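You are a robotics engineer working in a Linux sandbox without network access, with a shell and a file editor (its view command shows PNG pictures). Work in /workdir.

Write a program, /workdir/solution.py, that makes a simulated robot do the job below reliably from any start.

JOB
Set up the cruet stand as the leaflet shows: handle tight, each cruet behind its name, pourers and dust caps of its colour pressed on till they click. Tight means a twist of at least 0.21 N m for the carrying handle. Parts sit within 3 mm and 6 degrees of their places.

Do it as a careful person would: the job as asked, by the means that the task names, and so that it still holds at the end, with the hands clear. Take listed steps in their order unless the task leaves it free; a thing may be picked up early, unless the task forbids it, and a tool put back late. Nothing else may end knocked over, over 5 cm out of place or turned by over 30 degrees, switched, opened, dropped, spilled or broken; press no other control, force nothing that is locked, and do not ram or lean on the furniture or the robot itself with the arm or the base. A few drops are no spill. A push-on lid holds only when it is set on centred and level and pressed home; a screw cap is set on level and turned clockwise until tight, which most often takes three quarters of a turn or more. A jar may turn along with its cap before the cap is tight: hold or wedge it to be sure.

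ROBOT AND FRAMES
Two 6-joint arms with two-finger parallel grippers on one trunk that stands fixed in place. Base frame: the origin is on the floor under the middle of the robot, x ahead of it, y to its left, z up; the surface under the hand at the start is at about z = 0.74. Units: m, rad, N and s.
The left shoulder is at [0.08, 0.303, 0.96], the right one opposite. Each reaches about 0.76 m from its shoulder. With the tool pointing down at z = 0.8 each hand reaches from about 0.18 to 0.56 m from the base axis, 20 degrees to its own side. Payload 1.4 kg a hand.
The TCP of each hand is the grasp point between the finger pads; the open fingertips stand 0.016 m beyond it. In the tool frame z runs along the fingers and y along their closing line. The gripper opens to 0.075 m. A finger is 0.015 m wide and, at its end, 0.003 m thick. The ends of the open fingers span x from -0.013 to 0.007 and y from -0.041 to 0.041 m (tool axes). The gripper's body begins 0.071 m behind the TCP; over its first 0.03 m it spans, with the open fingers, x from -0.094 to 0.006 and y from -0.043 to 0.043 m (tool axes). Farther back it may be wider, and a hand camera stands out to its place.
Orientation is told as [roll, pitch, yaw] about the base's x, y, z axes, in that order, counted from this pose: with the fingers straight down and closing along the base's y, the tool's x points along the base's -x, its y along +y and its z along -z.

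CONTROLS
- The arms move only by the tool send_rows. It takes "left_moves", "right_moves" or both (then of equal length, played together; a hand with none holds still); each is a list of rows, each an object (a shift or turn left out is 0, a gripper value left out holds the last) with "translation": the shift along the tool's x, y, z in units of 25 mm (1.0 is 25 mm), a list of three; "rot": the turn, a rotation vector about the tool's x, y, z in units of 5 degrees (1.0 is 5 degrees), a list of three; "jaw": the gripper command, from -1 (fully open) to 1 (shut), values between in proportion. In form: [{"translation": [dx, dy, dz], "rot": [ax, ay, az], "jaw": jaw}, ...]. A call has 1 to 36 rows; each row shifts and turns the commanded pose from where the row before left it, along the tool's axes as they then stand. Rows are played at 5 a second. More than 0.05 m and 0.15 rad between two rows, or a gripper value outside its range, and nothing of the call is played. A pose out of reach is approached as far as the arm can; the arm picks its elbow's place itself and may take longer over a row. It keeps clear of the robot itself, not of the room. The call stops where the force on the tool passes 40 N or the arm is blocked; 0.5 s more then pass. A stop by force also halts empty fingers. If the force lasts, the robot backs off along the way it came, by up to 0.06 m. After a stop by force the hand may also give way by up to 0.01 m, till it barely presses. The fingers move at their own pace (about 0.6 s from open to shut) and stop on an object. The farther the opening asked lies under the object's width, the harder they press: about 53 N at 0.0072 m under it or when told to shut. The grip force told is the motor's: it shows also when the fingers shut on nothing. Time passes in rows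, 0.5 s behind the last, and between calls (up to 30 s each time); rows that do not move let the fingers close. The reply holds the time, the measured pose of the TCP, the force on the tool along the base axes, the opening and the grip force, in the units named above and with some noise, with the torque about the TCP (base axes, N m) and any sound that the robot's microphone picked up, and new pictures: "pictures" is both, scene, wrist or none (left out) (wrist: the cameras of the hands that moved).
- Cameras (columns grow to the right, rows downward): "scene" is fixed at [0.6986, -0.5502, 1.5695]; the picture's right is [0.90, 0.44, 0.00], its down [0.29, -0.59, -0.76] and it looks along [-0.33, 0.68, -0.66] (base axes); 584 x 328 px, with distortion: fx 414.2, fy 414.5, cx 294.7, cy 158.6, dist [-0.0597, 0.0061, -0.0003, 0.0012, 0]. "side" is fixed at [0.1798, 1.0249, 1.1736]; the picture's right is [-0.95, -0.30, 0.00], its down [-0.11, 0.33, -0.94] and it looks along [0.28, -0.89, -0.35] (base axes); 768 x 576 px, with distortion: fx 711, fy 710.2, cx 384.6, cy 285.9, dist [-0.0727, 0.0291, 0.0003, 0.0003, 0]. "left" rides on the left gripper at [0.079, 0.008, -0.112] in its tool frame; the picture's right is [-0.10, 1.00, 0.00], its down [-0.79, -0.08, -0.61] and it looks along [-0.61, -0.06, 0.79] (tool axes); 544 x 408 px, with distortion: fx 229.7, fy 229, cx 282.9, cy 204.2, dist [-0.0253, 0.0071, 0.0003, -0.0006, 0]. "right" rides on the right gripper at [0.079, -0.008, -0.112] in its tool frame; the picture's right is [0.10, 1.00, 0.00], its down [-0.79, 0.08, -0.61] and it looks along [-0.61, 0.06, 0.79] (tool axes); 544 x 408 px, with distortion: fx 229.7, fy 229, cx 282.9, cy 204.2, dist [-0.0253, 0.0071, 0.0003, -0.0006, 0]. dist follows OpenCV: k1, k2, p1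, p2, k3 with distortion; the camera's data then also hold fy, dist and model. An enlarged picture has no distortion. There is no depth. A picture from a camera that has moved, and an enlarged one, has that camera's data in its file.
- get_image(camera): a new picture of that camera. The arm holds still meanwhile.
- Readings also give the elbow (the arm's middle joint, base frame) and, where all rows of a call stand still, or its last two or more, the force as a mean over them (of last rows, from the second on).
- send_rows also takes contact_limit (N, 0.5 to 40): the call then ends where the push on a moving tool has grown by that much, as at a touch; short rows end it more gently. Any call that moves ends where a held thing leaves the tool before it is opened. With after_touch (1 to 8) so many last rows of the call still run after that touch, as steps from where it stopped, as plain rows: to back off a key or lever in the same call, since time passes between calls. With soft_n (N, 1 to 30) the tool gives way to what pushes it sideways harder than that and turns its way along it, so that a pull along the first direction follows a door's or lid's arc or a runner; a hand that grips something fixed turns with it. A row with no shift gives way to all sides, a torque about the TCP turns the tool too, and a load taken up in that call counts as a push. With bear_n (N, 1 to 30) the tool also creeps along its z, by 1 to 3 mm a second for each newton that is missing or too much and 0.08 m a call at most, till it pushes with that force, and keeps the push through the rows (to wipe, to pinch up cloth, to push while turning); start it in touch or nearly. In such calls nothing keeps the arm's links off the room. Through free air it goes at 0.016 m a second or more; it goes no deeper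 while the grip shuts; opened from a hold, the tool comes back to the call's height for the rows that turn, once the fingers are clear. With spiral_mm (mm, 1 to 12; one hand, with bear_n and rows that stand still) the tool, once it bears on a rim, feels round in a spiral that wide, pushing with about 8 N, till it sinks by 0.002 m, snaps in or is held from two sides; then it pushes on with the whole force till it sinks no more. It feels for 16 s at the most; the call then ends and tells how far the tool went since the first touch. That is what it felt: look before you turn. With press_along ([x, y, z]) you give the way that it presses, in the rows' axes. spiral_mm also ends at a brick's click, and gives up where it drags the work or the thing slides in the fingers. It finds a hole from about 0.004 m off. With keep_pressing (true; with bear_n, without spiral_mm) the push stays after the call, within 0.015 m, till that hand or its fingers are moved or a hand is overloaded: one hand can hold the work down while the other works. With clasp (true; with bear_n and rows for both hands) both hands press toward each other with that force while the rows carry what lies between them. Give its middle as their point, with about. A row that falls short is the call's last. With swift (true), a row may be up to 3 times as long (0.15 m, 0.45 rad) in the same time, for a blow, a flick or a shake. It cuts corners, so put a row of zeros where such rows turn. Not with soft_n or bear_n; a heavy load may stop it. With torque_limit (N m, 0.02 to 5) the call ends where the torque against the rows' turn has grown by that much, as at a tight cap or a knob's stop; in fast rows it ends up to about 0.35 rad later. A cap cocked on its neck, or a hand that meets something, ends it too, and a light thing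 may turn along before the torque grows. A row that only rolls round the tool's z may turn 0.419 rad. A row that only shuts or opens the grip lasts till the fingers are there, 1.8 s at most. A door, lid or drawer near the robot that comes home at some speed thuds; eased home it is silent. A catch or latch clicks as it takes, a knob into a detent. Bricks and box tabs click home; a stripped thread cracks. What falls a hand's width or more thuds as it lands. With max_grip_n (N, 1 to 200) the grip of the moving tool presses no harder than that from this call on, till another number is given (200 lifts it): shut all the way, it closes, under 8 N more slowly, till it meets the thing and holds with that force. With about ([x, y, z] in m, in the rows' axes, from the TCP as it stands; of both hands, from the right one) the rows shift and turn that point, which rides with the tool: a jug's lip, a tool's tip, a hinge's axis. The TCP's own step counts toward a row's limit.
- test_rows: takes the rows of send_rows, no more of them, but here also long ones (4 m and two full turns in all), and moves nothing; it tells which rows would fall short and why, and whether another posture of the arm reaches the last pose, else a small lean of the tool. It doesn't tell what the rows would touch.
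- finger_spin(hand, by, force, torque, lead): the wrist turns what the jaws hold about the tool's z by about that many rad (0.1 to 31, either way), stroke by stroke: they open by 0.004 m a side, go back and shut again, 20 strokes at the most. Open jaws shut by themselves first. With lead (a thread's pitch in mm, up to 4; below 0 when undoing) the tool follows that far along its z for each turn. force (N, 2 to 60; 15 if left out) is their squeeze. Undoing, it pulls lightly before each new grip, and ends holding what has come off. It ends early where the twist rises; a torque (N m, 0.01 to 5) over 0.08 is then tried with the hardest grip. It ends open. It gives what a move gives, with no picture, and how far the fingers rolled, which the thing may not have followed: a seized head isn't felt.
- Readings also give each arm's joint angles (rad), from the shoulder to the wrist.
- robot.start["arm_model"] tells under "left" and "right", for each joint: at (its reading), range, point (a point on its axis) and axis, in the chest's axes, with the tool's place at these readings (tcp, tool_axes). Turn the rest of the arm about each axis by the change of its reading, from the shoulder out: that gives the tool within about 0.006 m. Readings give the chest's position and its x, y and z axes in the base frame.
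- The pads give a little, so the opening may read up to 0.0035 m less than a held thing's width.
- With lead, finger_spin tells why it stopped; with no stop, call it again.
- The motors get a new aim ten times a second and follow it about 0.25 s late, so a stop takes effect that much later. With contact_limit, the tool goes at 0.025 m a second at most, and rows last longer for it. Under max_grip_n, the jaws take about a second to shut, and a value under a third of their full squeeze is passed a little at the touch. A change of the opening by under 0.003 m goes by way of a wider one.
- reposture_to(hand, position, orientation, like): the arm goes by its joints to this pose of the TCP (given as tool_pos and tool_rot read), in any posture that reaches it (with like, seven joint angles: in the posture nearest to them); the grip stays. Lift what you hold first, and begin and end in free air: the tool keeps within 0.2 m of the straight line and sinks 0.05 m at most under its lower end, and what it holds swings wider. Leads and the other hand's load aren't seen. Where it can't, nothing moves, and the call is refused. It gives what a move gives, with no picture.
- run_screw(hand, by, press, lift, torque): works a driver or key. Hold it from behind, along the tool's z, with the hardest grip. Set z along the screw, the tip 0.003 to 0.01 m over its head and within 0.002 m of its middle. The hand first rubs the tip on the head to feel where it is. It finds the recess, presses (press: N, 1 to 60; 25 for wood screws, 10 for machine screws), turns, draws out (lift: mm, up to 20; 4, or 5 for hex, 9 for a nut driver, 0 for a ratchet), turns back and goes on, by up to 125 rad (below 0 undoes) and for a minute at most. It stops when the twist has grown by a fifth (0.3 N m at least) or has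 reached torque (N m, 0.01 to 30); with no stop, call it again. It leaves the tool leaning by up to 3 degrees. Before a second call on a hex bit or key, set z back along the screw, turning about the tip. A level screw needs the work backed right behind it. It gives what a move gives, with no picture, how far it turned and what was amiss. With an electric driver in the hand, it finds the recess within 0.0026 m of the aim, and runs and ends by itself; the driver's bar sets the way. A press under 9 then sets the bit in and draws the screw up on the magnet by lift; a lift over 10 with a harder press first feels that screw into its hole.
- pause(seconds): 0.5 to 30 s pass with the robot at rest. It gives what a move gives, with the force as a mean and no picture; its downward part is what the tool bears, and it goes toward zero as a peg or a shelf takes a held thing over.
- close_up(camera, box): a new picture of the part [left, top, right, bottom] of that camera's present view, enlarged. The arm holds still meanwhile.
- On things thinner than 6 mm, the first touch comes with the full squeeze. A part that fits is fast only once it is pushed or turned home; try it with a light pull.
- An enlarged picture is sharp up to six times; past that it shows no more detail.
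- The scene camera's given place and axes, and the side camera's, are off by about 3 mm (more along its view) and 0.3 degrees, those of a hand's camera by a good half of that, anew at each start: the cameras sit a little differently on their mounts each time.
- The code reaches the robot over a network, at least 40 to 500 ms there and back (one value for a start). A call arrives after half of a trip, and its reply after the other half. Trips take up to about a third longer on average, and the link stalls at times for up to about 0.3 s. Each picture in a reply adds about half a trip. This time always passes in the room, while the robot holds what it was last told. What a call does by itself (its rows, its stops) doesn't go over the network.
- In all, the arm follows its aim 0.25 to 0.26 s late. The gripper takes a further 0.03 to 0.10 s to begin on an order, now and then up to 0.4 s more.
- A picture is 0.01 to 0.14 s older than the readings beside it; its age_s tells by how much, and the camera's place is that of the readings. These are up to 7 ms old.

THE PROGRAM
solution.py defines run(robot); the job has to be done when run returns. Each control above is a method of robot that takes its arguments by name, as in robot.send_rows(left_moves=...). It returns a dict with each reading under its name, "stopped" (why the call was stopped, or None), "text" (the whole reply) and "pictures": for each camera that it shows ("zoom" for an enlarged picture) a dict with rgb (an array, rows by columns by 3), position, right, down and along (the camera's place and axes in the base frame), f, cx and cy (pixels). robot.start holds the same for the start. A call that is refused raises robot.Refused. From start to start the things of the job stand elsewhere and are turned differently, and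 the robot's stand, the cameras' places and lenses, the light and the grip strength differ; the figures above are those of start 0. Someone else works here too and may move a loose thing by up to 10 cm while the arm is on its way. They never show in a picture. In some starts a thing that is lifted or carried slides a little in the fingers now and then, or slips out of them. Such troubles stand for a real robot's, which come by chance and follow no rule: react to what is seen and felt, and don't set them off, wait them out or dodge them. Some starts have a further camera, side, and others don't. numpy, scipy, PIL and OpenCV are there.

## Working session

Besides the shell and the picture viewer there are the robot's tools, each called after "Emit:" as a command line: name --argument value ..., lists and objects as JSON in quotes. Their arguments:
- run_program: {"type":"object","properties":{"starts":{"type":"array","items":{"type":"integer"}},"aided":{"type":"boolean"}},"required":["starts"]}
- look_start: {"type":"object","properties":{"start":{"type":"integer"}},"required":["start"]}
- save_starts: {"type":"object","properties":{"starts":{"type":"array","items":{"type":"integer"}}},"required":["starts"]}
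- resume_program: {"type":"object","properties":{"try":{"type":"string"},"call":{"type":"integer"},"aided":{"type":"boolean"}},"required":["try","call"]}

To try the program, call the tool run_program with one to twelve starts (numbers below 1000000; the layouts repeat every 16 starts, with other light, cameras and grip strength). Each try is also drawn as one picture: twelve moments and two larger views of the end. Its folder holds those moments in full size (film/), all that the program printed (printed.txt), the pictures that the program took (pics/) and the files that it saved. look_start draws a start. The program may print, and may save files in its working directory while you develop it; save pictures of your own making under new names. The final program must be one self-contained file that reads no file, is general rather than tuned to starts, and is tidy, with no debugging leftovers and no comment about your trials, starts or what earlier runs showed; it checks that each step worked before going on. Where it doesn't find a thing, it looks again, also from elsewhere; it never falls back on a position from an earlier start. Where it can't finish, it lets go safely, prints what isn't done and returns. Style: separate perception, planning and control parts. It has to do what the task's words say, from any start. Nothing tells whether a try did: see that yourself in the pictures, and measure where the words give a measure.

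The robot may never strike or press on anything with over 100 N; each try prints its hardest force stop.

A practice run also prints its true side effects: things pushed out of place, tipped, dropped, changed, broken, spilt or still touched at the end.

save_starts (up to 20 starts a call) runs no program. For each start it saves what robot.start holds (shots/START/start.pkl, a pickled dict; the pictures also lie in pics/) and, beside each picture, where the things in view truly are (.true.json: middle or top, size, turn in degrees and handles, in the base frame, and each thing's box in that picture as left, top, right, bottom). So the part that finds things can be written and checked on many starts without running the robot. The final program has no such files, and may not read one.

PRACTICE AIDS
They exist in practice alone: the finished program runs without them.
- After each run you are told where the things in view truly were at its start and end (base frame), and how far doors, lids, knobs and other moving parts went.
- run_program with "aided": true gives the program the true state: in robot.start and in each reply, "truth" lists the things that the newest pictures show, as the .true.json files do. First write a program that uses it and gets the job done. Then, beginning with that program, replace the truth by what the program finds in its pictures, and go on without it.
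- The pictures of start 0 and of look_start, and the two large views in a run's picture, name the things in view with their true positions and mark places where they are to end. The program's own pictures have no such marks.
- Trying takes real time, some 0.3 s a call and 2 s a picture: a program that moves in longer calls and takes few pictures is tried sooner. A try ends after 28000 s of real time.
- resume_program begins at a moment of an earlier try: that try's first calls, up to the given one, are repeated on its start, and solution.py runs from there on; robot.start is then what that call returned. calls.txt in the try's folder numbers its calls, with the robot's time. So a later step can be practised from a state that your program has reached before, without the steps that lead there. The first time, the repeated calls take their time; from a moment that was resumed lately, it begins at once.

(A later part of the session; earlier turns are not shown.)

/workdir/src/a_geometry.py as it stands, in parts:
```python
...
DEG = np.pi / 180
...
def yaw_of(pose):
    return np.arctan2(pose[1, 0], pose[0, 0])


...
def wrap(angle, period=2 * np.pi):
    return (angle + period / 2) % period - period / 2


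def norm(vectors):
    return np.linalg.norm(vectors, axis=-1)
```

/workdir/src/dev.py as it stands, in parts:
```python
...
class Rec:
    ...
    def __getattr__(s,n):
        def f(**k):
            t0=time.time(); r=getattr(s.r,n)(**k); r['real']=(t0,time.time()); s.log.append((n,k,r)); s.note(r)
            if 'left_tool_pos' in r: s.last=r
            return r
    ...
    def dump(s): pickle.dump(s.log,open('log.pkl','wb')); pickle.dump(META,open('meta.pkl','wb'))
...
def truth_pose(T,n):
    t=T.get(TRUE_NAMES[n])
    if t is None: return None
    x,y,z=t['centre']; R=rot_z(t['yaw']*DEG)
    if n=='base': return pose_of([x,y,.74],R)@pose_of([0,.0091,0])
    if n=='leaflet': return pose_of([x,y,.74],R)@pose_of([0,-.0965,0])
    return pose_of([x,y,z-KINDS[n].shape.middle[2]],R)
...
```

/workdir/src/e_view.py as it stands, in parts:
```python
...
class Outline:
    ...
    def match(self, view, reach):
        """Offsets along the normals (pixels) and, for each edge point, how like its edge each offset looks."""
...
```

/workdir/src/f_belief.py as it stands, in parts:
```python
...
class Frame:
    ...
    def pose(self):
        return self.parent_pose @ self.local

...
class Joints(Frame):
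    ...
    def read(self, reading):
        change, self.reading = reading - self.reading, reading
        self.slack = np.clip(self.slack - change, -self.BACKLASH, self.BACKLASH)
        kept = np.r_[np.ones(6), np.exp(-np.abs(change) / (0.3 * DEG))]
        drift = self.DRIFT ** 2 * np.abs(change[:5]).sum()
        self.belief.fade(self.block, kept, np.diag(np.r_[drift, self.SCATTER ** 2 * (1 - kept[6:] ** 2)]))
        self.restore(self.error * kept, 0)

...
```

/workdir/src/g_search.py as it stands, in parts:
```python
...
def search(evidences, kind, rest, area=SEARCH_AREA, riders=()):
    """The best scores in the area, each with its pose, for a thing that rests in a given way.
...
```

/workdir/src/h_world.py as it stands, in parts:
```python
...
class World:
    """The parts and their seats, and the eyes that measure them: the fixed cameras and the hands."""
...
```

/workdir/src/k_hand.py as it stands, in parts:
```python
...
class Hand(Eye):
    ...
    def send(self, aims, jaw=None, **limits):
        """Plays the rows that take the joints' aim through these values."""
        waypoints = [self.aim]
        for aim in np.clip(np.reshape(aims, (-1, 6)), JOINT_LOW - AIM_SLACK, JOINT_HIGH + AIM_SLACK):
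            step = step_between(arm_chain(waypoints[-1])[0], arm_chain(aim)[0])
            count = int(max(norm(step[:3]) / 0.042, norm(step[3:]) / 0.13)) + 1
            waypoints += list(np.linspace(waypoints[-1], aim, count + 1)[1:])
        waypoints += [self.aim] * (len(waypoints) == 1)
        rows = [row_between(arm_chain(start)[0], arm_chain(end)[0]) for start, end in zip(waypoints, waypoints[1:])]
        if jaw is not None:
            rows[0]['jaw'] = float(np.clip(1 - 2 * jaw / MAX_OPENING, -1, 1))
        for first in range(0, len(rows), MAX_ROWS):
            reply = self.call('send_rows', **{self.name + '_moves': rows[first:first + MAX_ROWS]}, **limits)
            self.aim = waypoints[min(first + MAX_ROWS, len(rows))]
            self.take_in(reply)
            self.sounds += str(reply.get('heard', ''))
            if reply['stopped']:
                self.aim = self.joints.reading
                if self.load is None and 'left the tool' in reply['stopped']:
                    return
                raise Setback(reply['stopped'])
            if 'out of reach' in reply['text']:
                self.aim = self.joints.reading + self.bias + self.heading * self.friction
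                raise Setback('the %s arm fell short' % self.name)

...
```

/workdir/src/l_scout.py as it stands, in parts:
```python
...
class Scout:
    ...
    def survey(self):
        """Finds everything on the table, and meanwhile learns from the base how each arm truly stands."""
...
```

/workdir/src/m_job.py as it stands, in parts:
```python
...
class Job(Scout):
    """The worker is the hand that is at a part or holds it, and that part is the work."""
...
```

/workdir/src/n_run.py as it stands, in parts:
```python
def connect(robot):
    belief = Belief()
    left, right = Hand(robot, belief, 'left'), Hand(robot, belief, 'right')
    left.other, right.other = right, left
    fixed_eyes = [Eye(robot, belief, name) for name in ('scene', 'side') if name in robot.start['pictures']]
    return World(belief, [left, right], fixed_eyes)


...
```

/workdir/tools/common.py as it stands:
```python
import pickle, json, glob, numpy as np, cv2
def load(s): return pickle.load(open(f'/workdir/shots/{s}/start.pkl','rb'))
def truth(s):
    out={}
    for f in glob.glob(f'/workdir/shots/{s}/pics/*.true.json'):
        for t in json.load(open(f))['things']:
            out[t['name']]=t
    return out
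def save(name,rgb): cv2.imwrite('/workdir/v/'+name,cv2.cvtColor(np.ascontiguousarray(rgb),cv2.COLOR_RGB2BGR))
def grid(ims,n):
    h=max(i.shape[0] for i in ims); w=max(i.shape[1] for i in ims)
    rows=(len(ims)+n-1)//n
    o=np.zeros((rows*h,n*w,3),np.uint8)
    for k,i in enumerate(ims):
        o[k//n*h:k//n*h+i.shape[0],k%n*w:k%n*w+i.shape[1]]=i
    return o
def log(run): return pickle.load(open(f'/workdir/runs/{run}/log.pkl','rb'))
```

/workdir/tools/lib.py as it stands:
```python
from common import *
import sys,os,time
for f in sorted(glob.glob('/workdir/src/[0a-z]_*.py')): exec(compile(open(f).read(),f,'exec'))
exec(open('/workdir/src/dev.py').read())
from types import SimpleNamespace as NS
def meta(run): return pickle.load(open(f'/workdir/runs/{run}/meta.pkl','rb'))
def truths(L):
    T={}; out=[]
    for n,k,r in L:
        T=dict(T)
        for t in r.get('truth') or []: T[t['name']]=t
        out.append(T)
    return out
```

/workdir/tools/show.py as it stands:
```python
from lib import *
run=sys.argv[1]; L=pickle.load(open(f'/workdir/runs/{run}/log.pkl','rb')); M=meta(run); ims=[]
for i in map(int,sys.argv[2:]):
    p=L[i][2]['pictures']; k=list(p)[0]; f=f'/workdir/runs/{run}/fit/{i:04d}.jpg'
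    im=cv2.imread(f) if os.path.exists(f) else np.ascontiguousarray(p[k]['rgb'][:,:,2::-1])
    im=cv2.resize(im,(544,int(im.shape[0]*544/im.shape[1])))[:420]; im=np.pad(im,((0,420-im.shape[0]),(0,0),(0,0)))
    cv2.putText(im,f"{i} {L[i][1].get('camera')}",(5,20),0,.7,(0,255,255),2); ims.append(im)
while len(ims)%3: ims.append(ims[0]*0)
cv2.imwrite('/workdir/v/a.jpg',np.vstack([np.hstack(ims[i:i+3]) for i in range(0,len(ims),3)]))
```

```bash
cd /workdir/tools; cat > /tmp/b.py <<'EOF'
from lib import *
import re
L=pickle.load(open(f'/workdir/runs/020_start88/log.pkl','rb'))
for i in (440,441,442,445,446,447,459,464):
    n,k,r=L[i]; print(i,n,{a:(len(b),b[0]) for a,b in k.items() if 'moves' in a}, r['left_tool_pos'],r['left_tool_rot'],r['left_joint angles'] if 'left_joint angles' in r else '', '\n    ',r['text'][:260].replace('\n',' | '))
del L
for d in sorted(glob.glob('/workdir/runs/01[3-9]_start*/printed.txt')+glob.glob('/workdir/runs/02*_start*/printed.txt')):
    if 'fell short' in open(d).read(): print(d,open(d).read().count('fell short'))
EOF
PYTHONPATH=.:$PYTHONPATH python /tmp/b.py; cat ../src/b_arm.py
```

```text
440 send_rows {'left_moves': (3, {'translation': [0.0566388693837494, -0.8081483969090619, -0.5708441616261373], 'rot': [0.022011936168552976, 0.21441519090055292, 0.27250101577125496]})} [0.4986, 0.324, 0.9237] [-0.009, -0.153, -0.089] [-0.052, 0.721, 0.0, 1.052, 1.218, 1.541, -0.14] 
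     time_s: 677.1 | left_tool_pos: [0.4986, 0.324, 0.9237] | left_tool_rot: [-0.009, -0.153, -0.089] | left_force: [-3.7, -0.3, -3.6] | left_moment: [0.01, -0.08, 0.02] | left_gripper_width: 0.0242 | left_finger_force: 52.1 | left_joint angles: [-0.052, 0.721, 0.0, 1.052, 1.218
441 send_rows {'left_moves': (1, {'translation': [-0.0053677622379866285, -0.825533723412108, -0.6252676821990927], 'rot': [0.08183521895633543, 0.14305739496179498, 0.38011487025487667], 'jaw': 0.034666666666666734})} [0.4956, 0.3033, 0.9462] [-0.004, -0.157, -0.124] [-0.003, 0.705, 0.0, 0.99, 1.292, 1.546, -0.126] 
     time_s: 678.5 | left_tool_pos: [0.4956, 0.3033, 0.9462] | left_tool_rot: [-0.004, -0.157, -0.124] | left_force: [-1.3, -0.4, -1.6] | left_moment: [0.0, -0.01, -0.03] | left_gripper_width: 0.0363 | left_finger_force: 0.0 | left_joint angles: [-0.003, 0.705, 0.0, 0.99, 1.292,
442 send_rows {'left_moves': (1, {'translation': [0.0, 0.0, 0.0], 'rot': [0.0, 0.0, 0.0], 'jaw': 1.0})} [0.4958, 0.3031, 0.948] [-0.002, -0.157, -0.126] [-0.003, 0.705, 0.0, 0.983, 1.299, 1.548, -0.127] 
     time_s: 679.5 | left_tool_pos: [0.4958, 0.3031, 0.948] | left_tool_rot: [-0.002, -0.157, -0.126] | left_force: [-0.5, 0.5, -1.0] | left_mean force: [-1.62, 0.08, -1.27] | left_moment: [-0.01, -0.02, -0.02] | left_gripper_width: 0.0 | left_finger_force: 39.0 | left_joint angle
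445 send_rows {'left_moves': (2, {'translation': [0.032017465013385316, 0.002906999688074008, 0.1933678889731022], 'rot': [0.024552655774989003, 0.13352588670588203, 0.03357718745961458]})} [0.4961, 0.3033, 0.948] [-0.004, -0.159, -0.124] [-0.003, 0.705, 0.0, 0.981, 1.299, 1.548, -0.127] 
     time_s: 682.9 | left_tool_pos: [0.4961, 0.3033, 0.948] | left_tool_rot: [-0.004, -0.159, -0.124] | left_force: [1.6, 0.1, 0.8] | left_moment: [0.0, 0.0, -0.01] | left_gripper_width: 0.0 | left_finger_force: 38.7 | left_joint angles: [-0.003, 0.705, 0.0, 0.981, 1.299, 1.548,
446 send_rows {'left_moves': (1, {'translation': [0.0, 0.0, 0.0], 'rot': [0.0, 0.0, 0.0], 'jaw': 0.013333333333333197})} [0.496, 0.3033, 0.9479] [-0.004, -0.159, -0.124] [-0.003, 0.705, 0.0, 0.981, 1.299, 1.548, -0.127] 
     time_s: 684.0 | left_tool_pos: [0.496, 0.3033, 0.9479] | left_tool_rot: [-0.004, -0.159, -0.124] | left_force: [2.1, -0.1, 0.7] | left_mean force: [1.85, 0.29, 0.8] | left_moment: [-0.04, 0.04, 0.0] | left_gripper_width: 0.0371 | left_finger_force: 0.1 | left_joint angles: [-
447 send_rows {'left_moves': (6, {'translation': [-0.024851694511067723, 0.011708931632999353, -0.20107398562243306], 'rot': [0.03085600017653724, 0.06751197642117494, -0.026735950505320755]})} [0.5102, 0.304, 0.9925] [0.003, -0.225, -0.124] [-0.005, 0.763, 0.0, 0.7, 1.456, 1.545, -0.127] 
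     time_s: 685.8 | left_tool_pos: [0.5102, 0.304, 0.9925] | left_tool_rot: [0.003, -0.225, -0.124] | left_force: [-7.1, -0.2, -3.8] | left_moment: [-0.03, -0.32, 0.0] | left_gripper_width: 0.0371 | left_finger_force: 0.0 | left_joint angles: [-0.005, 0.763, 0.0, 0.7, 1.456, 1.
459 send_rows {'left_moves': (1, {'translation': [0.0, 0.0, 0.0], 'rot': [0.0, 0.0, 0.0], 'jaw': -0.1200000000000001})} [0.5127, 0.3037, 0.9903] [0.005, -0.229, -0.126] [-0.005, 0.768, 0.0, 0.702, 1.445, 1.546, -0.127] 
     time_s: 721.9 | left_tool_pos: [0.5127, 0.3037, 0.9903] | left_tool_rot: [0.005, -0.229, -0.126] | left_force: [2.1, 0.8, 1.1] | left_mean force: [3.36, 0.15, 1.41] | left_moment: [0.01, 0.0, 0.01] | left_gripper_width: 0.0421 | left_finger_force: 0.0 | left_joint angles: [-0
464 send_rows {'left_moves': (1, {'translation': [0.0, 0.0, 0.0], 'rot': [0.0, 0.0, 0.0], 'jaw': -0.1200000000000001})} [0.5126, 0.3037, 0.9902] [0.004, -0.227, -0.126] [-0.005, 0.768, 0.0, 0.703, 1.445, 1.546, -0.127] 
     time_s: 727.1 | left_tool_pos: [0.5126, 0.3037, 0.9902] | left_tool_rot: [0.004, -0.227, -0.126] | left_force: [1.7, -0.5, 0.8] | left_mean force: [2.51, 0.21, 0.94] | left_moment: [0.0, -0.02, -0.05] | left_gripper_width: 0.0421 | left_finger_force: 0.0 | left_joint angles: 
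/workdir/runs/020_start88/printed.txt 1


# ======================================================================================
# Arm kinematics, in the frame of the arm's root; both arms share these angles:
# azimuth, shoulder, elbow, wrist pitch, wrist yaw, roll
# ======================================================================================

TOOL_DOWN = np.diag([-1.0, 1.0, -1.0])
SHOULDER_OUT, UPPER_ARM, FOREARM, WRIST_DROP = 0.02, 0.264, np.array([0.245, 0, 0.06]), 0.074
WRIST_TO_TCP = np.array([0.044, 0, 0.1663])
JOINT_LOW = np.array([-1.9, -1.0, 0.5, -1.536, -1.45, -2.059])
JOINT_HIGH = np.array([1.9, 2.0, 2.8, 1.536, 1.45, 2.059])


def tool_rotation(azimuth, tilt):
    """Fingers tilted from straight down toward the azimuth, closing level and across it."""
    return rot_z(azimuth) @ rot_y(-tilt) @ TOOL_DOWN


def arm_chain(q):
    """The tool's pose, and a point on and the direction of each joint's axis."""
    plane = rot_z(q[0])
    shoulder = plane[:, 0] * SHOULDER_OUT
    elbow = shoulder + plane @ rot_y(q[1])[:, 2] * UPPER_ARM
    forearm_end = elbow + plane @ rot_y(q[1] + q[2] - np.pi / 2) @ FOREARM
    link = plane @ rot_y(q[1] + q[2] + q[3] - np.pi)
    wrist = forearm_end - link[:, 2] * WRIST_DROP
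    rotation = link @ rot_x(q[4]) @ rot_z(q[5]) @ TOOL_DOWN
    points = np.array([np.zeros(3), shoulder, elbow, forearm_end, wrist, wrist])
    axes = np.array([UP, plane[:, 1], plane[:, 1], plane[:, 1], link[:, 0], -rotation[:, 2]])
    return pose_of(wrist + rotation @ WRIST_TO_TCP, rotation), points, axes


def arm_jacobian(q, point):
    """Velocity of a point that rides with the tool, and the tool's turn, for each joint (6 x 6)."""
    _, points, axes = arm_chain(q)
    return np.c_[np.cross(axes, point - points), axes].T


def arm_angles(poses):
    """Joint angles (elbow up) for tool poses; out of reach, the elbow's falls below its range."""
    x, y, z = np.moveaxis(poses[..., :3, 3] - poses[..., :3, :3] @ WRIST_TO_TCP, -1, 0)
    azimuth = np.arctan2(y, x)
    c, s = np.cos(azimuth)[..., None], np.sin(azimuth)[..., None]
    row_x, row_y, row_z = np.moveaxis(poses[..., :3, :3] @ TOOL_DOWN, -2, 0)
    ahead, aside = c * row_x + s * row_y, c * row_y - s * row_x
    pitch = np.arctan2(ahead[..., 2], row_z[..., 2])
    out = np.hypot(x, y) - SHOULDER_OUT + WRIST_DROP * np.sin(pitch)
    up = z + WRIST_DROP * np.cos(pitch)
    forearm = norm(FOREARM)
    cosine = (out ** 2 + up ** 2 - UPPER_ARM ** 2 - forearm ** 2) / (2 * UPPER_ARM * forearm)
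    bend = np.arccos(np.clip(cosine, -1, 1))
    shoulder = np.arctan2(out, up) - np.arctan2(forearm * np.sin(bend), UPPER_ARM + forearm * np.cos(bend))
    elbow = bend + np.arctan2(FOREARM[2], FOREARM[0])
    return np.stack([azimuth, shoulder, elbow, pitch + np.pi - shoulder - elbow,
                     -np.arcsin(np.clip(aside[..., 2], -1, 1)), np.arctan2(aside[..., 0], aside[..., 1])], axis=-1)


def joint_margin(q):
    return np.minimum(q - JOINT_LOW, JOINT_HIGH - q).min(axis=-1)
```

```bash
cd /workdir/tools; cat > /tmp/b.py <<'EOF'
from lib import *
import re
def notes(r): return ' | '.join(l for l in r['text'].split('\n') if not re.match(r'(time_s|left_|right_|chest|picture)',l))[:330]
L=pickle.load(open(f'/workdir/runs/020_start88/log.pkl','rb'))
for i in (447,459,464): print(i,notes(L[i][2]))
del L
from collections import Counter
C=Counter(); ex={}
for d in sorted(glob.glob('/workdir/runs/01[3-9]_start*/log.pkl')+glob.glob('/workdir/runs/02*_start*/log.pkl')):
    try: L=pickle.load(open(d,'rb'))
    except: continue
    for i,(n,k,r) in enumerate(L):
        if n=='send_rows':
            for l in r['text'].split('\n'):
                if not re.match(r'(time_s|left_|right_|chest|picture)',l):
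                    key=re.sub(r'[-\d.]+','#',l)[:200].replace('left','H').replace('right','H'); C[key]+=1; ex[key]=(d.split('/')[-2],i)
    del L
for k,c in C.most_common(): print(c,k,ex[k])
EOF
PYTHONPATH=.:$PYTHONPATH timeout 550 python /tmp/b.py
```

```text
447 left joints allow a turn about the tool's z of: [1.92, -2.269]
459 left hand out of reach, approached as far as the arm can: row 1 (row 1: the arm can't take that pose from this posture; short by 0.0 m and 0.07 rad) | left joints allow a turn about the tool's z of: [1.92, -2.269]
464 left joints allow a turn about the tool's z of: [1.92, -2.269]
20409 H joints allow a turn about the tool's z of: [#, #] ('020_start90', 728)
445 stops so far: # ('020_start90', 728)
404 stops so far: #, the hardest at # N ('017_start54', 726)
183 heard: snap ('020_start90', 720)
73 stopped in row # (H hand): the torque grew by the amount asked; the commanded pose is now the measured one ('020_start90', 238)
25 heard: thud ('020_start90', 435)
23 the H forearm leant on something, up to # N ('020_start86', 181)
13 stopped in row # (H hand): the held thing H the tool; the commanded pose is now the measured one ('020_start89', 38)
6 stopped in row # (H hand): the arm was blocked; the commanded pose is now the measured one ('020_start90', 601)
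3 stopped in row # (H hand): the force on the tool passed its limit at # N (the readings are from after the stop); the commanded pose is now the measured one ('017_start54', 303)
1 heard: crash ('013_start9', 267)
1 H hand out of reach, approached as far as the arm can: row # (row #: the arm can't take that pose from this posture; short by # m and # rad) ('020_start88', 459)
```

```bash
cd /workdir/tools; cat > leans.py <<'EOF'
from lib import *
import re
for d in sorted(sum((glob.glob(f'/workdir/runs/{a}_start*/log.pkl') for a in sys.argv[1:]),[])):
    try: L=pickle.load(open(d,'rb'))
    except: continue
    out=[]
    for i,(n,k,r) in enumerate(L):
        for l in r['text'].split('\n'):
            if re.search('leant|crash|blocked|passed its limit|out of reach',l): out.append(f"{i}:{re.sub('the |on something, up to |stopped in row |; the commanded.*','',l)[:40]}")
    if out: print(d.split('/')[-2],out)
    del L
EOF
timeout 550 python leans.py 013 014 015 016 017 019 020; grep -n -B3 -A22 "def arm_balls" ../src/*.py | cut -d- -f3- | cut -c1-130
```

```text
013_start15 ['327:16 (left hand): force on tool passed its']
013_start5 ['402:1 (right hand): force on tool passed its']
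013_start9 ['267:heard: crash']
016_start51 ['440:3 (right hand): arm was blocked']
016_start58 ['1193:3 (right hand): arm was blocked', '1201:3 (right hand): arm was blocked', '1209:3 (right hand): arm was blocked']
016_start63 ['688:3 (right hand): arm was blocked']
017_start54 ['303:7 (left hand): force on tool passed its ']
020_start86 ['111:right forearm leant 9 N', '112:right forearm leant 9 N', '113:right forearm leant 12 N', '114:right forearm leant 14 N', '115:right forearm leant 11 N', '136:right forearm leant 11 N', '137:right forearm leant 9 N', '138:right forearm leant 6 N', '154:right forearm leant 11 N', '155:right forearm leant 16 N', '156:right forearm leant 12 N', '157:right forearm leant 13 N', '158:right forearm leant 15 N', '159:right forearm leant 14 N', '172:right forearm leant 4 N', '173:right forearm leant 4 N', '174:right forearm leant 5 N', '176:right forearm leant 12 N', '177:right forearm leant 14 N', '178:right forearm leant 14 N', '179:right forearm leant 14 N', '180:right forearm leant 11 N', '181:right forearm leant 9 N']
020_start88 ['459:left hand out of reach, approached as fa']
020_start90 ['601:3 (right hand): arm was blocked']
    return np.array(spheres) * MM


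../src/d_parts.py:125:def arm_balls(hand, poses):
    """Centres of the coarse balls (BALL_RADII) that fill the arm at each tool pose, from the wrist's on."""
    q = hand.posture(poses)
    level = np.c_[np.cos(q[:, 0]), np.sin(q[:, 0]), np.zeros(len(q))]
    shoulder, pitch = q[:, 1:2], q[:, 1:4].sum(axis=1, keepdims=True) - np.pi
    ahead, above = level * np.cos(pitch) - UP * np.sin(pitch), level * np.sin(pitch) + UP * np.cos(pitch)
    wrist = poses[:, :3, 3] - poses[:, :3, :3] @ WRIST_TO_TCP
    bend = wrist + WRIST_DROP * above
    root = hand.root_as_read[:3, 3]
    elbow = root + level * (SHOULDER_OUT + UPPER_ARM * np.sin(shoulder)) + UP * UPPER_ARM * np.cos(shoulder)
    links = [wrist + 0.065 * ahead, wrist - 0.03 * ahead]
    links += [bend + share * (elbow - bend) for share in (0, 0.33, 0.66, 1)]
    links += [elbow + share * (root - elbow) for share in (0.33, 0.66)]
    return np.stack(links + [poses[:, :3, 3] + poses[:, :3, :3] @ ball for ball in GRIPPER_BALLS], axis=1)


class Hold:
    """A place to grip: the width there and the height down to which the fingers may reach, both told in a frame
    that may be shifted and rolled from the thing's own."""

    def __init__(self, width, floor, y=0, z=0, roll=0):
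        self.width, self.floor = width * MM, floor * MM
        self.frame = pose_of((0, y * MM, z * MM), rot_x(roll * DEG))
```

```bash
cd /workdir/tools; cat > /tmp/b.py <<'EOF'
from lib import *
L=pickle.load(open(f'/workdir/runs/020_start86/log.pkl','rb')); M=meta('020_start86')
for i in (108,113,157,179,200):
    r=L[i][2]; print(i,r.get('right_tool_pos'),r.get('right_tool_rot'),r.get('right_joint angles'),r.get('right_elbow'),r.get('left_tool_pos'),r.get('left_elbow'))
print({n:(np.round(p[:3,3],3),round(yaw_of(p)/DEG)) for n,p in M[109]['poses'].items() if 'leaf' in n or n=='rack'})
print([i for i in range(100,125) if L[i][2].get('pictures')],[L[i][1].get('camera') for i in range(100,125) if L[i][2].get('pictures')])
EOF
PYTHONPATH=.:$PYTHONPATH python /tmp/b.py; grep -n "BALL_RADII =\|GRIPPER_BALLS =" ../src/*.py; python show.py 020_start86 109 118 119 120 121 102
```

```text
108 [0.4922, -0.2345, 0.7899] [0.253, 0.351, -0.626] [-0.051, 1.121, 0.0, 0.997, 1.182, 1.169, 0.588] [0.3171, -0.3131, 1.0749] [0.2548, 0.3869, 1.002] [0.045, 0.293, 1.2209]
113 [0.4853, -0.2338, 0.7855] [0.229, 0.4, -0.626] [-0.051, 1.164, 0.0, 0.946, 1.244, 1.164, 0.578] [0.3219, -0.313, 1.0638] [0.2549, 0.3868, 1.002] [0.045, 0.293, 1.2209]
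157 [0.4929, -0.2331, 0.7984] [0.239, 0.396, -0.602] [-0.049, 1.192, 0.0, 0.838, 1.325, 1.161, 0.557] [0.325, -0.3131, 1.0569] [0.2554, 0.3875, 1.0029] [0.046, 0.293, 1.2219]
179 [0.498, -0.2242, 0.8042] [0.293, 0.387, -0.574] [-0.038, 1.178, 0.0, 0.845, 1.302, 1.122, 0.552] [0.3239, -0.31, 1.0608] [0.2555, 0.3876, 1.003] [0.046, 0.293, 1.2219]
200 [0.4905, -0.2134, 0.767] [-0.319, -0.503, -0.375] [0.346, 0.84, 0.0, 1.543, 0.595, 2.14, 0.756] [0.264, -0.2268, 1.136] [0.2556, 0.3877, 1.0031] [0.046, 0.293, 1.2219]
{'rack': (array([ 0.45, -0.12,  0.74]), 73), 'leaflet': (array([0.53, 0.13, 0.74]), -90), 'other leaflet': (array([0.74, 0.01, 0.74]), -98)}
[102, 104, 109, 118, 119, 120, 121, 124] ['right', 'right', 'right', 'scene', 'side', 'left', 'right', 'right']
../src/d_parts.py:11:GRIPPER_BALLS = np.array([(-44, 0, -130), (-45, 0, -70), (-5, 0, -15), (70, 0, -120)]) * MM
../src/d_parts.py:12:BALL_RADII = np.array([42, 35, 48, 55, 55, 60, 55, 55, 55, 80, 50, 35]) * MM
```

View /workdir/v/a.jpg

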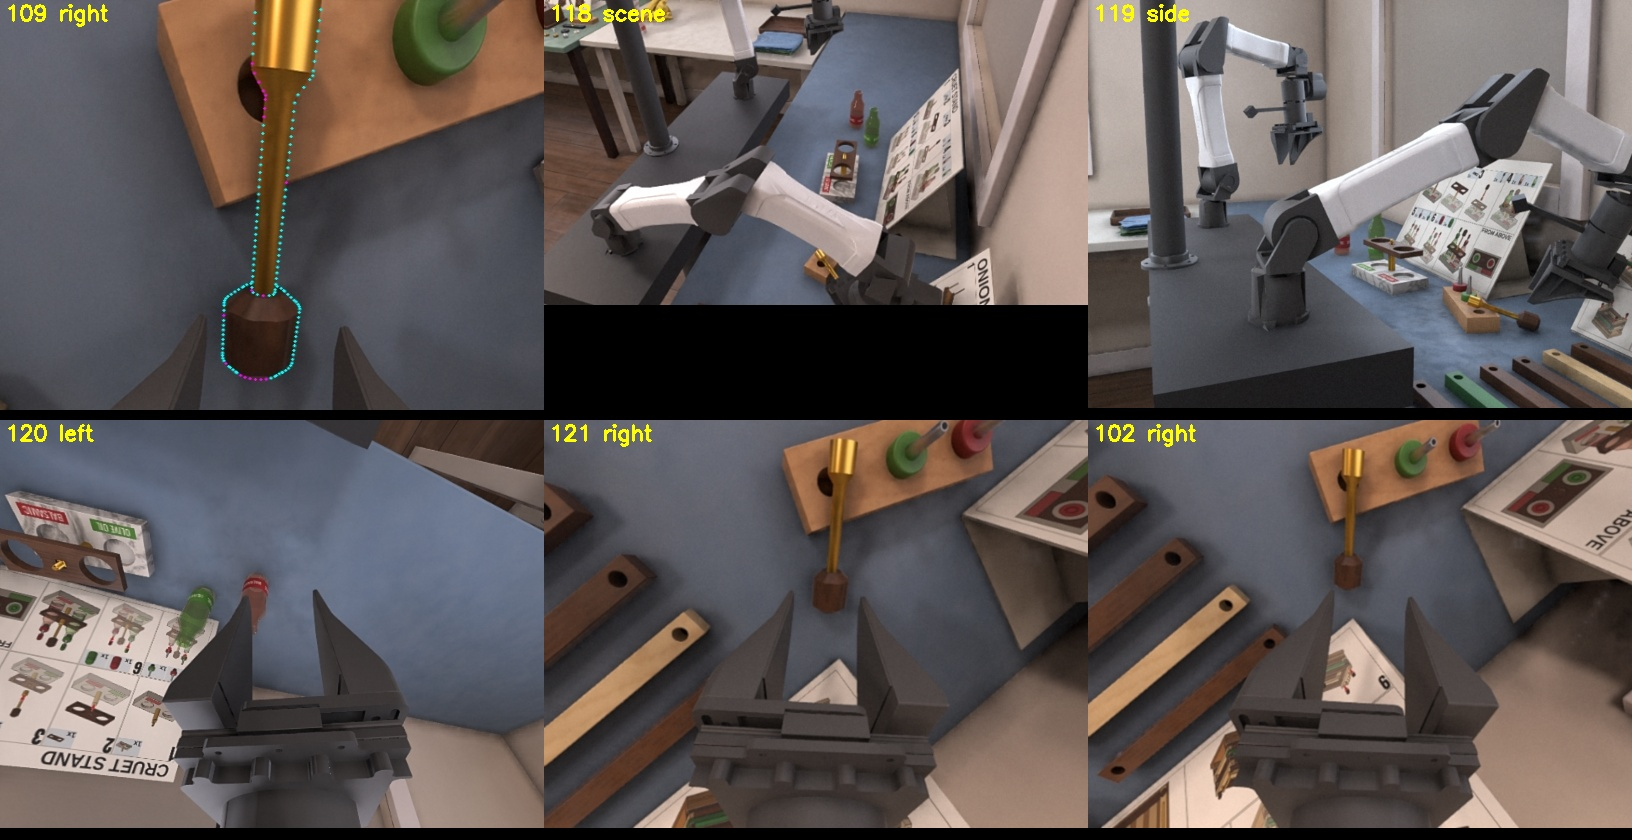

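```bash
cd /workdir/tools; cat > leaf.py <<'EOF'
from lib import *
for d in sorted(sum((glob.glob(f'/workdir/runs/{a}_start*/log.pkl') for a in sys.argv[1:]),[]),key=lambda d:int(d.split('start')[1].split('/')[0])%16):
    run=d.split('/')[-2]
    try: L=pickle.load(open(d,'rb')); M=meta(run)
    except: continue
    T={}
    for n,k,r in L:
        for t in r.get('truth') or []:
            if t['name']=='leaflet': T[tuple(t['centre'])]=t
    P=M[max(M)]['poses']; s=''
    for c,t in sorted(T.items(),key=lambda x:-x[0][1]):
        tp=truth_pose({'leaflet':t},'leaflet')
        e=min((norm(P[n][:2,3]-tp[:2,3]),abs(wrap(yaw_of(P[n])-yaw_of(tp)))/DEG) for n in P if 'leaf' in n)
        s+=f" {c[:2]} {t['yaw']:.0f} err {e[0]*1000:4.0f} {e[1]:3.0f} |"
    print(int(run.split('start')[1])%16,run,s,sum('leaf' in n for n in P))
    del L
EOF
timeout 570 python leaf.py 014 016 019 020; grep -n -A12 "def leaflet_shape" ../src/d_parts.py
```

```text
0 014_start32  (0.721, 0.112) -90 err   14   3 | 2
0 016_start48  (0.721, 0.112) -90 err    6   3 | 2
0 019_start80  (0.721, 0.112) -90 err    2   3 | 2
1 014_start33  (0.716, -0.019) -89 err    6   1 | 2
1 016_start49  (0.717, -0.018) -89 err   16   4 | (0.716, -0.019) -89 err   16   4 | (0.738, -0.57) -90 err  169  42 | 2
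2 016_start50  (0.643, 0.117) -93 err    3   2 | 2
3 014_start35  (0.717, -0.096) -92 err    7   4 | (0.738, -0.57) -90 err  472   2 | 2
3 016_start51  (0.717, -0.096) -92 err    3   2 | (0.718, -0.096) -91 err    5   1 | 2
3 019_start83  (0.717, -0.096) -92 err   14   5 | 2
3 019_start67  (0.717, -0.096) -92 err  183   5 | 2
4 014_start36  (0.611, 0.14) -87 err    5   1 | (0.638, -0.57) -90 err   27   7 | 2
4 016_start52  (0.611, 0.14) -87 err    3   0 | (0.612, 0.14) -87 err    2   0 | (0.638, -0.57) -90 err   15   2 | 2
5 014_start37  (0.761, 0.097) -86 err    4   1 | 2
5 016_start53  (0.761, 0.097) -86 err    8   3 | 2
5 019_start85  (0.761, 0.097) -86 err    4   1 | (0.788, -0.57) -90 err  664   3 | 1
6 016_start54  (0.619, 0.13) -90 err    6   2 | (0.639, -0.47) -90 err   79  35 | 2
6 020_start86  (0.619, 0.13) -90 err    5   0 | (0.645, -0.466) -93 err  510   5 | (0.644, -0.466) -93 err  510   5 | (0.646, -0.467) -92 err  512   6 | (0.648, -0.468) -92 err  512   6 | (0.646, -0.468) -92 err  513   6 | (0.647, -0.468) -92 err  513   6 | (0.65, -0.468) -92 err  512   6 | (0.652, -0.468) -92 err  511   6 | (0.651, -0.468) -92 err  511   6 | (0.639, -0.47) -90 err  521   8 | (0.641, -0.47) -91 err  518   7 | (0.647, -0.47) -92 err  515   6 | (0.649, -0.47) -91 err  515   7 | (0.648, -0.47) -91 err  516   7 | (0.657, -0.47) -91 err  513   7 | (0.654, -0.472) -90 err  517   8 | (0.653, -0.472) -90 err  517   8 | (0.654, -0.472) -90 err  517   8 | 2
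7 014_start39  (0.677, 0.035) -88 err   11   3 | 2
7 016_start55  (0.677, 0.035) -88 err    5   1 | 2
7 020_start87  (0.677, 0.035) -88 err    5   1 | (0.678, 0.035) -88 err    6   1 | 2
8 016_start56  (0.6, 0.07) -93 err    9   3 | (0.602, 0.069) -93 err    9   3 | (0.638, -0.52) -90 err    3   2 | 2
8 020_start88  (0.6, 0.07) -93 err    4   0 | 2
9 014_start41  (0.66, 0.149) -95 err    2   0 | 2
9 016_start57  (0.66, 0.149) -95 err    2   2 | (0.689, -0.52) -90 err    0   2 | 2
9 020_start89  (0.66, 0.149) -95 err    8   0 | (0.661, 0.149) -95 err    7   0 | (0.689, -0.52) -90 err  682   5 | 2
10 014_start42  (0.679, 0.088) -90 err    3   2 | 2
10 016_start58  (0.679, 0.088) -90 err    7   0 | (0.688, -0.52) -90 err   13   2 | 2
10 020_start90  (0.679, 0.088) -90 err    3   2 | (0.688, -0.52) -90 err  606   2 | 2
12 014_start44  (0.698, 0.145) -91 err   12   3 | 2
12 019_start76  (0.698, 0.145) -91 err    2   1 | 2
13 014_start45  (0.672, 0.131) -92 err   11   1 | 2
13 019_start77  (0.672, 0.132) -92 err    6   1 | 2
14 014_start46  (0.712, -0.241) -133 err   13   1 | (0.331, -0.643) -135 err  129   5 | 2
14 019_start78  (0.712, -0.241) -133 err   13   4 | (0.331, -0.643) -135 err  218  83 | 2
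15 014_start47  (0.764, 0.019) -88 err    7   4 | 2
15 016_start63  (0.764, 0.019) -88 err   11   0 | 2
15 019_start79  (0.764, 0.019) -88 err    8   2 | 2
73:def leaflet_shape():
74-    """Origin: the middle of its lower edge. It leans back toward +y, on a strut and a foot."""
75-    lean = rot_x(-LEAFLET_LEAN)
76-    shape = Shape().face((-210, 0, 0), (420, 0, 0), lean[:, 2] * 299, 'paper')
77-    shape.outline([lean @ (x, 0, z) for x, z in ((-210, 0), (210, 0), (210, 299), (-210, 299))], 1)
78-    shape.face((-210, 2, 0), (420, 0, 0), (0, 190, 0), 'marble side')
79-    shape.face((-210, 150, 0), (420, 0, 0), lean[:, 2] * 200 - (0, 148, 0), 'marble side')
80-    return shape.solid_box(212, 9, 0, 302, y=6, rotation=lean).solid_box(212, 55, 0, 130, y=135)
81-
82-
83-def trunk_shape():
84-    """The robot's beam, mast and shoulders, in the base frame."""
85-    shape = Shape().block(160, 420, 700, 860, 'gripper', 'gripper').solid_box(163, 432, 700, 885)
```

```bash
cd /workdir/tools; cat smoke.py; cat wall.py | head -30; grep -n -A22 "^PALETTE\|^SURFACE" ../src/c_shapes.py | head -50; grep -n "leaflet" ../src/*.py | grep -v "^../src/dev" | cut -c1-170; ls ../shots | tr '\n' ' '
```

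```text
# replays a logged run against solution.py, as far as the calls agree in kind; and checks for undefined names
import sys,pickle,runpy,os,ast,builtins,symtable
src=open('/workdir/solution.py').read(); top=symtable.symtable(src,'s','exec')
known={s.get_name() for s in top.get_symbols() if s.is_assigned() or s.is_imported() or s.is_namespace()}|set(dir(builtins))|{'DBG','RB','WORLD'}
def walk(t):
    for s in t.get_symbols():
        if s.is_global() and s.is_referenced() and s.get_name() not in known: print('UNDEFINED',s.get_name(),'in',t.get_name())
    for c in t.get_children(): walk(c)
walk(top)
L=pickle.load(open(f'/workdir/runs/{sys.argv[1] if len(sys.argv)>1 else "014_start39"}/log.pkl','rb')); N=int(sys.argv[2]) if len(sys.argv)>2 else 45
class Done(BaseException): pass
class R:
    start=L[0][2]; i=0
    class Refused(Exception): pass
    def __getattr__(s,n):
        def f(**k):
            R.i+=1
            if R.i>N or L[R.i][0]!=n: raise Done
            return dict(L[R.i][2])
        return f
os.makedirs('/tmp/smoke',exist_ok=True); os.chdir('/tmp/smoke')
try: runpy.run_path('/workdir/solution.py')['run'](R())
except Done: print('replayed',R.i-1,'calls')
from lib import *
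# offline: parts lying right against something
rng=np.random.default_rng(int(sys.argv[1])); N=int(sys.argv[2]); res={}
for s in map(int,sys.argv[3:]) if len(sys.argv)>3 else range(16):
    st=load(s); T=truth(s); W=connect(NS(start=st)); J=Job(W)
    for n in KINDS:
        p=truth_pose(T,n)
        if p is not None and n!='other leaflet': W.parts[n].put(None,p,spread(1,1))
    W.table=np.array([p.position for p in W.others()]); out=[]
    for part,seat in W.seats.items():
        n=part.name; oth=W.others(part)
        if 'red' not in n:
          ways=seatings(W.hands,part,seat,oth); o=n[0]+n.split()[-1][:3]
          for k in range(N):
            for _ in range(100000):
                host=W.base if n=='guard' or rng.random()<.6 else W.parts['rack']
                way=rng.choice([w for w in part.kind.rests if w!='in the rack'],p=None) if 'cap' in n else list(part.kind.rests)[-1]
                p=host.position+rng.normal(0,.08,3); p[2]=0
                pose=pose_of(p,rot_z(yaw_of(host.pose)+rng.integers(4)*np.pi/2+rng.normal(0,.03)))@part.kind.rests[way]
                if 0<distance_to(placed(oth),carry(pose,part.shape.skin)).min()<0.002 and distance_to(placed([host]),carry(pose,part.shape.skin)).min()<0.002 and p[0]>.22: break
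            part.put(None,pose,spread(1,1)); t0=time.time(); d=plan_transfer(part,pose,ways,oth)
            if np.isfinite(d.cost): o+=f' {d.cost:.1f}'; r='direct'
            else:
                t,spot=plan_detour(W.hands,part,ways,W.base,oth,spare_spots(part,oth,W.table,rng)); r='none' if spot is None else 'detour'
                o+=f' NONE{np.round(p[:2],2)}{way[0]}' if spot is None else f' D{t.cost:.1f}w{t.grip.width*1000:.0f}{"s" if lean_of(spot)<.5 else "l"}({time.time()-t0:.0f}s)'
            res[n,r]=res.get((n,r),0)+1
          out.append(o)
        part.attach(seat.host,seat.local,spread(1,1))
    print(s,' | '.join(out),flush=True)
print(sorted(res.items()))
8:PALETTE = {
9-    'table': ((-0.12, 0.17, 4.62), (0.06, 0.06, 0.45)),
10-    'gripper': ((0.02, 0.04, 4.02), (0.06, 0.06, 0.40)),
11-    'marble': ((0.04, 0.00, 5.12), (0.05, 0.05, 0.30)),
12-    'marble side': ((0.03, 0.02, 4.65), (0.06, 0.06, 0.40)),
13-    'green': ((-0.37, -0.54, 4.32), (0.15, 0.20, 0.45)),
14-    'red': ((0.85, 0.05, 4.20), (0.25, 0.10, 0.48)),
15-    'green glass': ((-0.13, -0.25, 4.43), (0.11, 0.14, 0.32)),
16-    'red glass': ((0.27, -0.04, 4.42), (0.14, 0.07, 0.32)),
17-    'brass': ((0.29, -0.83, 4.32), (0.11, 0.28, 0.55)),
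18-    'walnut': ((0.26, -0.12, 4.15), (0.09, 0.08, 0.40)),
19-    'walnut side': ((0.23, -0.09, 3.77), (0.09, 0.08, 0.40)),
20-    'beech': ((0.30, -0.30, 4.85), (0.08, 0.10, 0.35)),
21-    'beech side': ((0.29, -0.30, 4.43), (0.08, 0.10, 0.35)),
22-    'steel': ((0.02, 0.03, 4.30), (0.08, 0.07, 0.60)),
23-    'rubber': ((0.02, 0.07, 3.73), (0.07, 0.07, 0.40)),
24-    'paper': ((0.04, -0.01, 5.08), (0.06, 0.05, 0.35)),
25-}
26:SURFACE = {name: index for index, name in enumerate(PALETTE)}
27:SURFACE_MEAN = np.array([mean for mean, _ in PALETTE.values()], np.float32)
28:SURFACE_SPREAD = np.array([spread for _, spread in PALETTE.values()], np.float32)
29-
30-
31-class Shape:
32-    """A rigid model, built from sizes in mm: surfaces and edges to be seen, and solids to keep clear of."""
33-
34-    def __init__(self):
35-        self.faces, self.cones, self.holes, self.lines, self.rings = [], [], [], [], []
36-        self.solids, self.skin = [], np.zeros((0, 3))
37-
38-    def solid_box(self, half_x, half_y, z0, z1, x=0, y=0, rotation=np.eye(3)):
39-        place = pose_of(rotation @ np.array([x, y, (z0 + z1) / 2]) * MM, rotation)
40-        half = np.array([half_x, half_y, (z1 - z0) / 2]) * MM
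41-        self.solids.append((inverse(place), half))
42-        ticks = [np.linspace(-size, size, 2 + int(size / 0.008)) for size in half]
43-        grid = np.stack(np.meshgrid(*ticks), axis=-1).reshape(-1, 3)
44-        return self.cover(carry(place, grid[np.isclose(np.abs(grid), half).sum(axis=1) >= 2]))
45-
46-    def solid_rods(self, *rods, x=0, y=0):
47-        """Upright cylinders, each as (radius, bottom, top)."""
48-        ring = np.array([rot_z(angle)[:, 0] for angle in np.arange(10) * np.pi / 5])
49-        for radius, z0, z1 in np.array(rods) * MM:
50-            middle = np.array([x * MM, y * MM, (z0 + z1) / 2])
../src/0_head.py:1:"""Sets up the cruet stand as its leaflet shows: guard, carrying handle, cruets, pourers, dust caps.
../src/d_parts.py:73:def leaflet_shape():
../src/d_parts.py:198:for name in ('leaflet', 'other leaflet'):
../src/d_parts.py:199:    KINDS[name] = Kind(leaflet_shape(), ('paper', 130), 2 * np.pi, facing=(-165 * DEG, -15 * DEG))
../src/h_world.py:18:        self.is_leaflet, self.origin, self.width, self.failed_grasps = 'leaflet' in name, None, None, []
../src/h_world.py:60:        return [part for part in self.parts.values() if part.lost and not part.is_leaflet]
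../src/h_world.py:172:        seat, supports = self.seats.get(part), placed(self.others(part, self.parts['other leaflet']))
../src/i_seats.py:61:    """The parts in the order of the leaflet's steps, each with its seat."""
../src/j_plan.py:34:        self.things += [(WALL_BEHIND_LEAFLET, thing.pose) for thing in obstacles if thing.kind is KINDS['leaflet']]
../src/l_scout.py:77:        find(['leaflet', 'other leaflet'])
../src/l_scout.py:87:        find(['leaflet', 'other leaflet', 'rack', *ORDER])
../src/l_scout.py:88:        world.table = np.array([part.position for part in world.others() if part is not world.parts['other leaflet']])
../src/l_scout.py:96:        loose = [part for part in world.others() if part.parent is None and not part.is_leaflet]
../src/m_job.py:325:        """Goes through the leaflet's steps in their order, as far as they succeed."""
0 1 10 11 12 13 14 15 2 3 4 5 6 7 8 9 
```

```bash
cd /workdir/tools; mkdir -p /workdir/leaf; cat > leafdata.py <<'EOF'
from lib import *
class Done(BaseException): pass
TR={}
for s in range(16):
    for f in glob.glob(f'/workdir/shots/{s}/**/*.true.json',recursive=True):
        j=json.load(open(f)); 
        for t in (j if isinstance(j,list) else j.get('things',j.get('truth'))):
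            if t['name']=='leaflet': TR.setdefault(s,{}).setdefault(round(t['centre'][1],1),t)
for d in sorted(sum((glob.glob(f'/workdir/runs/{a}_start*/log.pkl') for a in sys.argv[1:]),[])):
    run=d.split('/')[-2]; lay=int(run.split('start')[1])%16
    try: L=pickle.load(open(d,'rb'))
    except: continue
    for n,k,r in L:
        for t in r.get('truth') or []:
            if t['name']=='leaflet' and all(abs(t['centre'][1]-u['centre'][1])>.1 for u in TR.setdefault(lay,{}).values()): TR[lay][round(t['centre'][1],1)]=t
    L=L[:70]
    class R:
        start=L[0][2]; i=0
        class Refused(Exception): pass
        def __getattr__(s,n):
            def f(**k):
                R.i+=1
                if L[R.i][0]!=n or k.get('camera')!=L[R.i][1].get('camera'): raise Done
                return dict(L[R.i][2])
            return f
    W=connect(R()); J=Job(W); got=[]
    f0=World.find
    def find(part,views):
        if part.name=='leaflet':
            got.append(dict(views=[dict(rgb=v.rgb.astype(np.uint8),f=v.f,centre=v.centre,cast=v.cast,pose=v.pose.copy(),blind=v.blind[::2,::2].astype(np.float16),eye=v.eye.name) for v in views],base=W.base.pose))
            if len(got)==2: raise Done
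        return f0(W,part,views)
    W.find=find
    try: J.survey()
    except Done: pass
    print(run,R.i,[[v['eye'][:2] for v in g['views']] for g in got],flush=True)
    pickle.dump(got,open(f'/workdir/leaf/{run}.pkl','wb'))
pickle.dump(TR,open('/workdir/leaf/truth.pk','wb'))
for s in sorted(TR): print(s,[(t['centre'][:2],t['yaw']) for t in TR[s].values()])
EOF
grep -n "import" common.py; timeout 575 python leafdata.py 014 016 019 020 2>&1 | cut -c1-150
```

```text
1:import pickle, json, glob, numpy as np, cv2
014_start32 25 [['sc', 'si', 'le', 'ri'], ['sc', 'si', 'le', 'ri', 'le', 'le', 'ri', 'ri']]
014_start33 25 [['sc', 'si', 'le', 'ri'], ['sc', 'si', 'le', 'ri', 'le', 'le', 'ri', 'ri']]
014_start35 27 [['sc', 'si', 'le'], ['sc', 'si', 'le', 'le', 'le', 'ri', 'ri', 'ri']]
014_start36 25 [['sc', 'si', 'le', 'ri'], ['sc', 'si', 'le', 'ri', 'le', 'le', 'ri', 'ri']]
014_start37 26 [['sc', 'si', 'le', 'ri'], ['sc', 'si', 'le', 'ri', 'le', 'le', 'ri', 'ri']]
014_start39 25 [['sc', 'si', 'le', 'ri'], ['sc', 'si', 'le', 'ri', 'le', 'le', 'ri', 'ri']]
014_start41 25 [['sc', 'si', 'le', 'ri'], ['sc', 'si', 'le', 'ri', 'le', 'le', 'ri', 'ri']]
014_start42 25 [['sc', 'si', 'le', 'ri'], ['sc', 'si', 'le', 'ri', 'le', 'le', 'ri', 'ri']]
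014_start44 26 [['sc', 'si', 'le'], ['sc', 'si', 'le', 'le', 'le', 'ri', 'ri', 'ri']]
014_start45 26 [['sc', 'si', 'le', 'ri'], ['sc', 'si', 'le', 'ri', 'le', 'le', 'ri', 'ri']]
014_start46 27 [['sc', 'si', 'le'], ['sc', 'si', 'le', 'le', 'le', 'ri', 'ri', 'ri']]
014_start47 26 [['sc', 'si', 'le'], ['sc', 'si', 'le', 'le', 'le', 'ri', 'ri', 'ri']]
016_start48 25 [['sc', 'si', 'le', 'ri'], ['sc', 'si', 'le', 'ri', 'le', 'le', 'ri', 'ri']]
016_start49 25 [['sc', 'si', 'le', 'ri'], ['sc', 'si', 'le', 'ri', 'le', 'le', 'ri', 'ri']]
016_start50 25 [['sc', 'si', 'le', 'ri'], ['sc', 'si', 'le', 'ri', 'le', 'le', 'ri', 'ri']]
016_start51 25 [['sc', 'si', 'le', 'ri'], ['sc', 'si', 'le', 'ri', 'le', 'le', 'ri', 'ri']]
016_start52 25 [['sc', 'si', 'le', 'ri'], ['sc', 'si', 'le', 'ri', 'le', 'le', 'ri', 'ri']]
016_start53 26 [['sc', 'si', 'le', 'ri'], ['sc', 'si', 'le', 'ri', 'le', 'le', 'ri', 'ri']]
016_start54 25 [['sc', 'si', 'le', 'ri'], ['sc', 'si', 'le', 'ri', 'le', 'le', 'ri', 'ri']]
016_start55 25 [['sc', 'si', 'le', 'ri'], ['sc', 'si', 'le', 'ri', 'le', 'le', 'ri', 'ri']]
016_start56 27 [['sc', 'si', 'le', 'ri'], ['sc', 'si', 'le', 'ri', 'le', 'le', 'ri', 'ri']]
016_start57 25 [['sc', 'si', 'le', 'ri'], ['sc', 'si', 'le', 'ri', 'le', 'le', 'ri', 'ri']]
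016_start58 25 [['sc', 'si', 'le', 'ri'], ['sc', 'si', 'le', 'ri', 'le', 'le', 'ri', 'ri']]
016_start63 24 [['sc', 'si', 'le', 'ri'], ['sc', 'si', 'le', 'ri', 'le', 'le', 'ri', 'ri']]
019_start67 26 [['sc', 'si', 'le'], ['sc', 'si', 'le', 'le', 'le', 'ri', 'ri', 'ri']]
019_start76 25 [['sc', 'si', 'le', 'ri'], ['sc', 'si', 'le', 'ri', 'le', 'le', 'ri', 'ri']]
019_start77 26 [['sc', 'si', 'le', 'ri'], ['sc', 'si', 'le', 'ri', 'le', 'le', 'ri', 'ri']]
019_start78 27 [['sc', 'si', 'le'], ['sc', 'si', 'le', 'le', 'le', 'ri', 'ri', 'ri']]
019_start79 27 [['sc', 'si', 'le'], ['sc', 'si', 'le', 'le', 'le', 'ri', 'ri', 'ri']]
019_start80 24 [['sc', 'si', 'le', 'ri'], ['sc', 'si', 'le', 'ri', 'le', 'le', 'ri', 'ri']]
019_start83 25 [['sc', 'si', 'le'], ['sc', 'si', 'le', 'le', 'le', 'ri', 'ri', 'ri']]
019_start85 25 [['sc', 'si', 'le', 'ri'], ['sc', 'si', 'le', 'ri', 'le', 'le', 'ri', 'ri']]
020_start86 24 [['sc', 'si', 'le', 'ri'], ['sc', 'si', 'le', 'ri', 'le', 'le', 'ri', 'ri']]
020_start87 25 [['sc', 'si', 'le', 'ri'], ['sc', 'si', 'le', 'ri', 'le', 'le', 'ri', 'ri']]
020_start88 25 [['sc', 'si', 'le', 'ri'], ['sc', 'si', 'le', 'ri', 'le', 'le', 'ri', 'ri']]
020_start89 25 [['sc', 'si', 'le', 'ri'], ['sc', 'si', 'le', 'ri', 'le', 'le', 'ri', 'ri']]
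020_start90 25 [['sc', 'si', 'le', 'ri'], ['sc', 'si', 'le', 'ri', 'le', 'le', 'ri', 'ri']]
0 [([0.721, 0.112], -90.0)]
1 [([0.716, -0.019], -89.0), ([0.738, -0.57], -90.0)]
2 [([0.642, 0.117], -93.0)]
3 [([0.717, -0.096], -92.0), ([0.738, -0.57], -90.0)]
4 [([0.611, 0.14], -87.0), ([0.638, -0.57], -90.0)]
5 [([0.761, 0.097], -86.0), ([0.788, -0.57], -90.0)]
6 [([0.619, 0.13], -90.0), ([0.639, -0.47], -90.0)]
7 [([0.677, 0.035], -88.0)]
8 [([0.6, 0.07], -93.0), ([0.638, -0.52], -90.0)]
9 [([0.66, 0.149], -95.0), ([0.689, -0.52], -90.0)]
10 [([0.679, 0.088], -90.0), ([0.688, -0.52], -90.0)]
11 [([0.662, -0.018], -93.0)]
12 [([0.698, 0.145], -91.0)]
13 [([0.672, 0.131], -92.0)]
14 [([0.331, -0.643], -135.0), ([0.712, -0.241], -133.0)]
15 [([0.764, 0.019], -88.0)]
```

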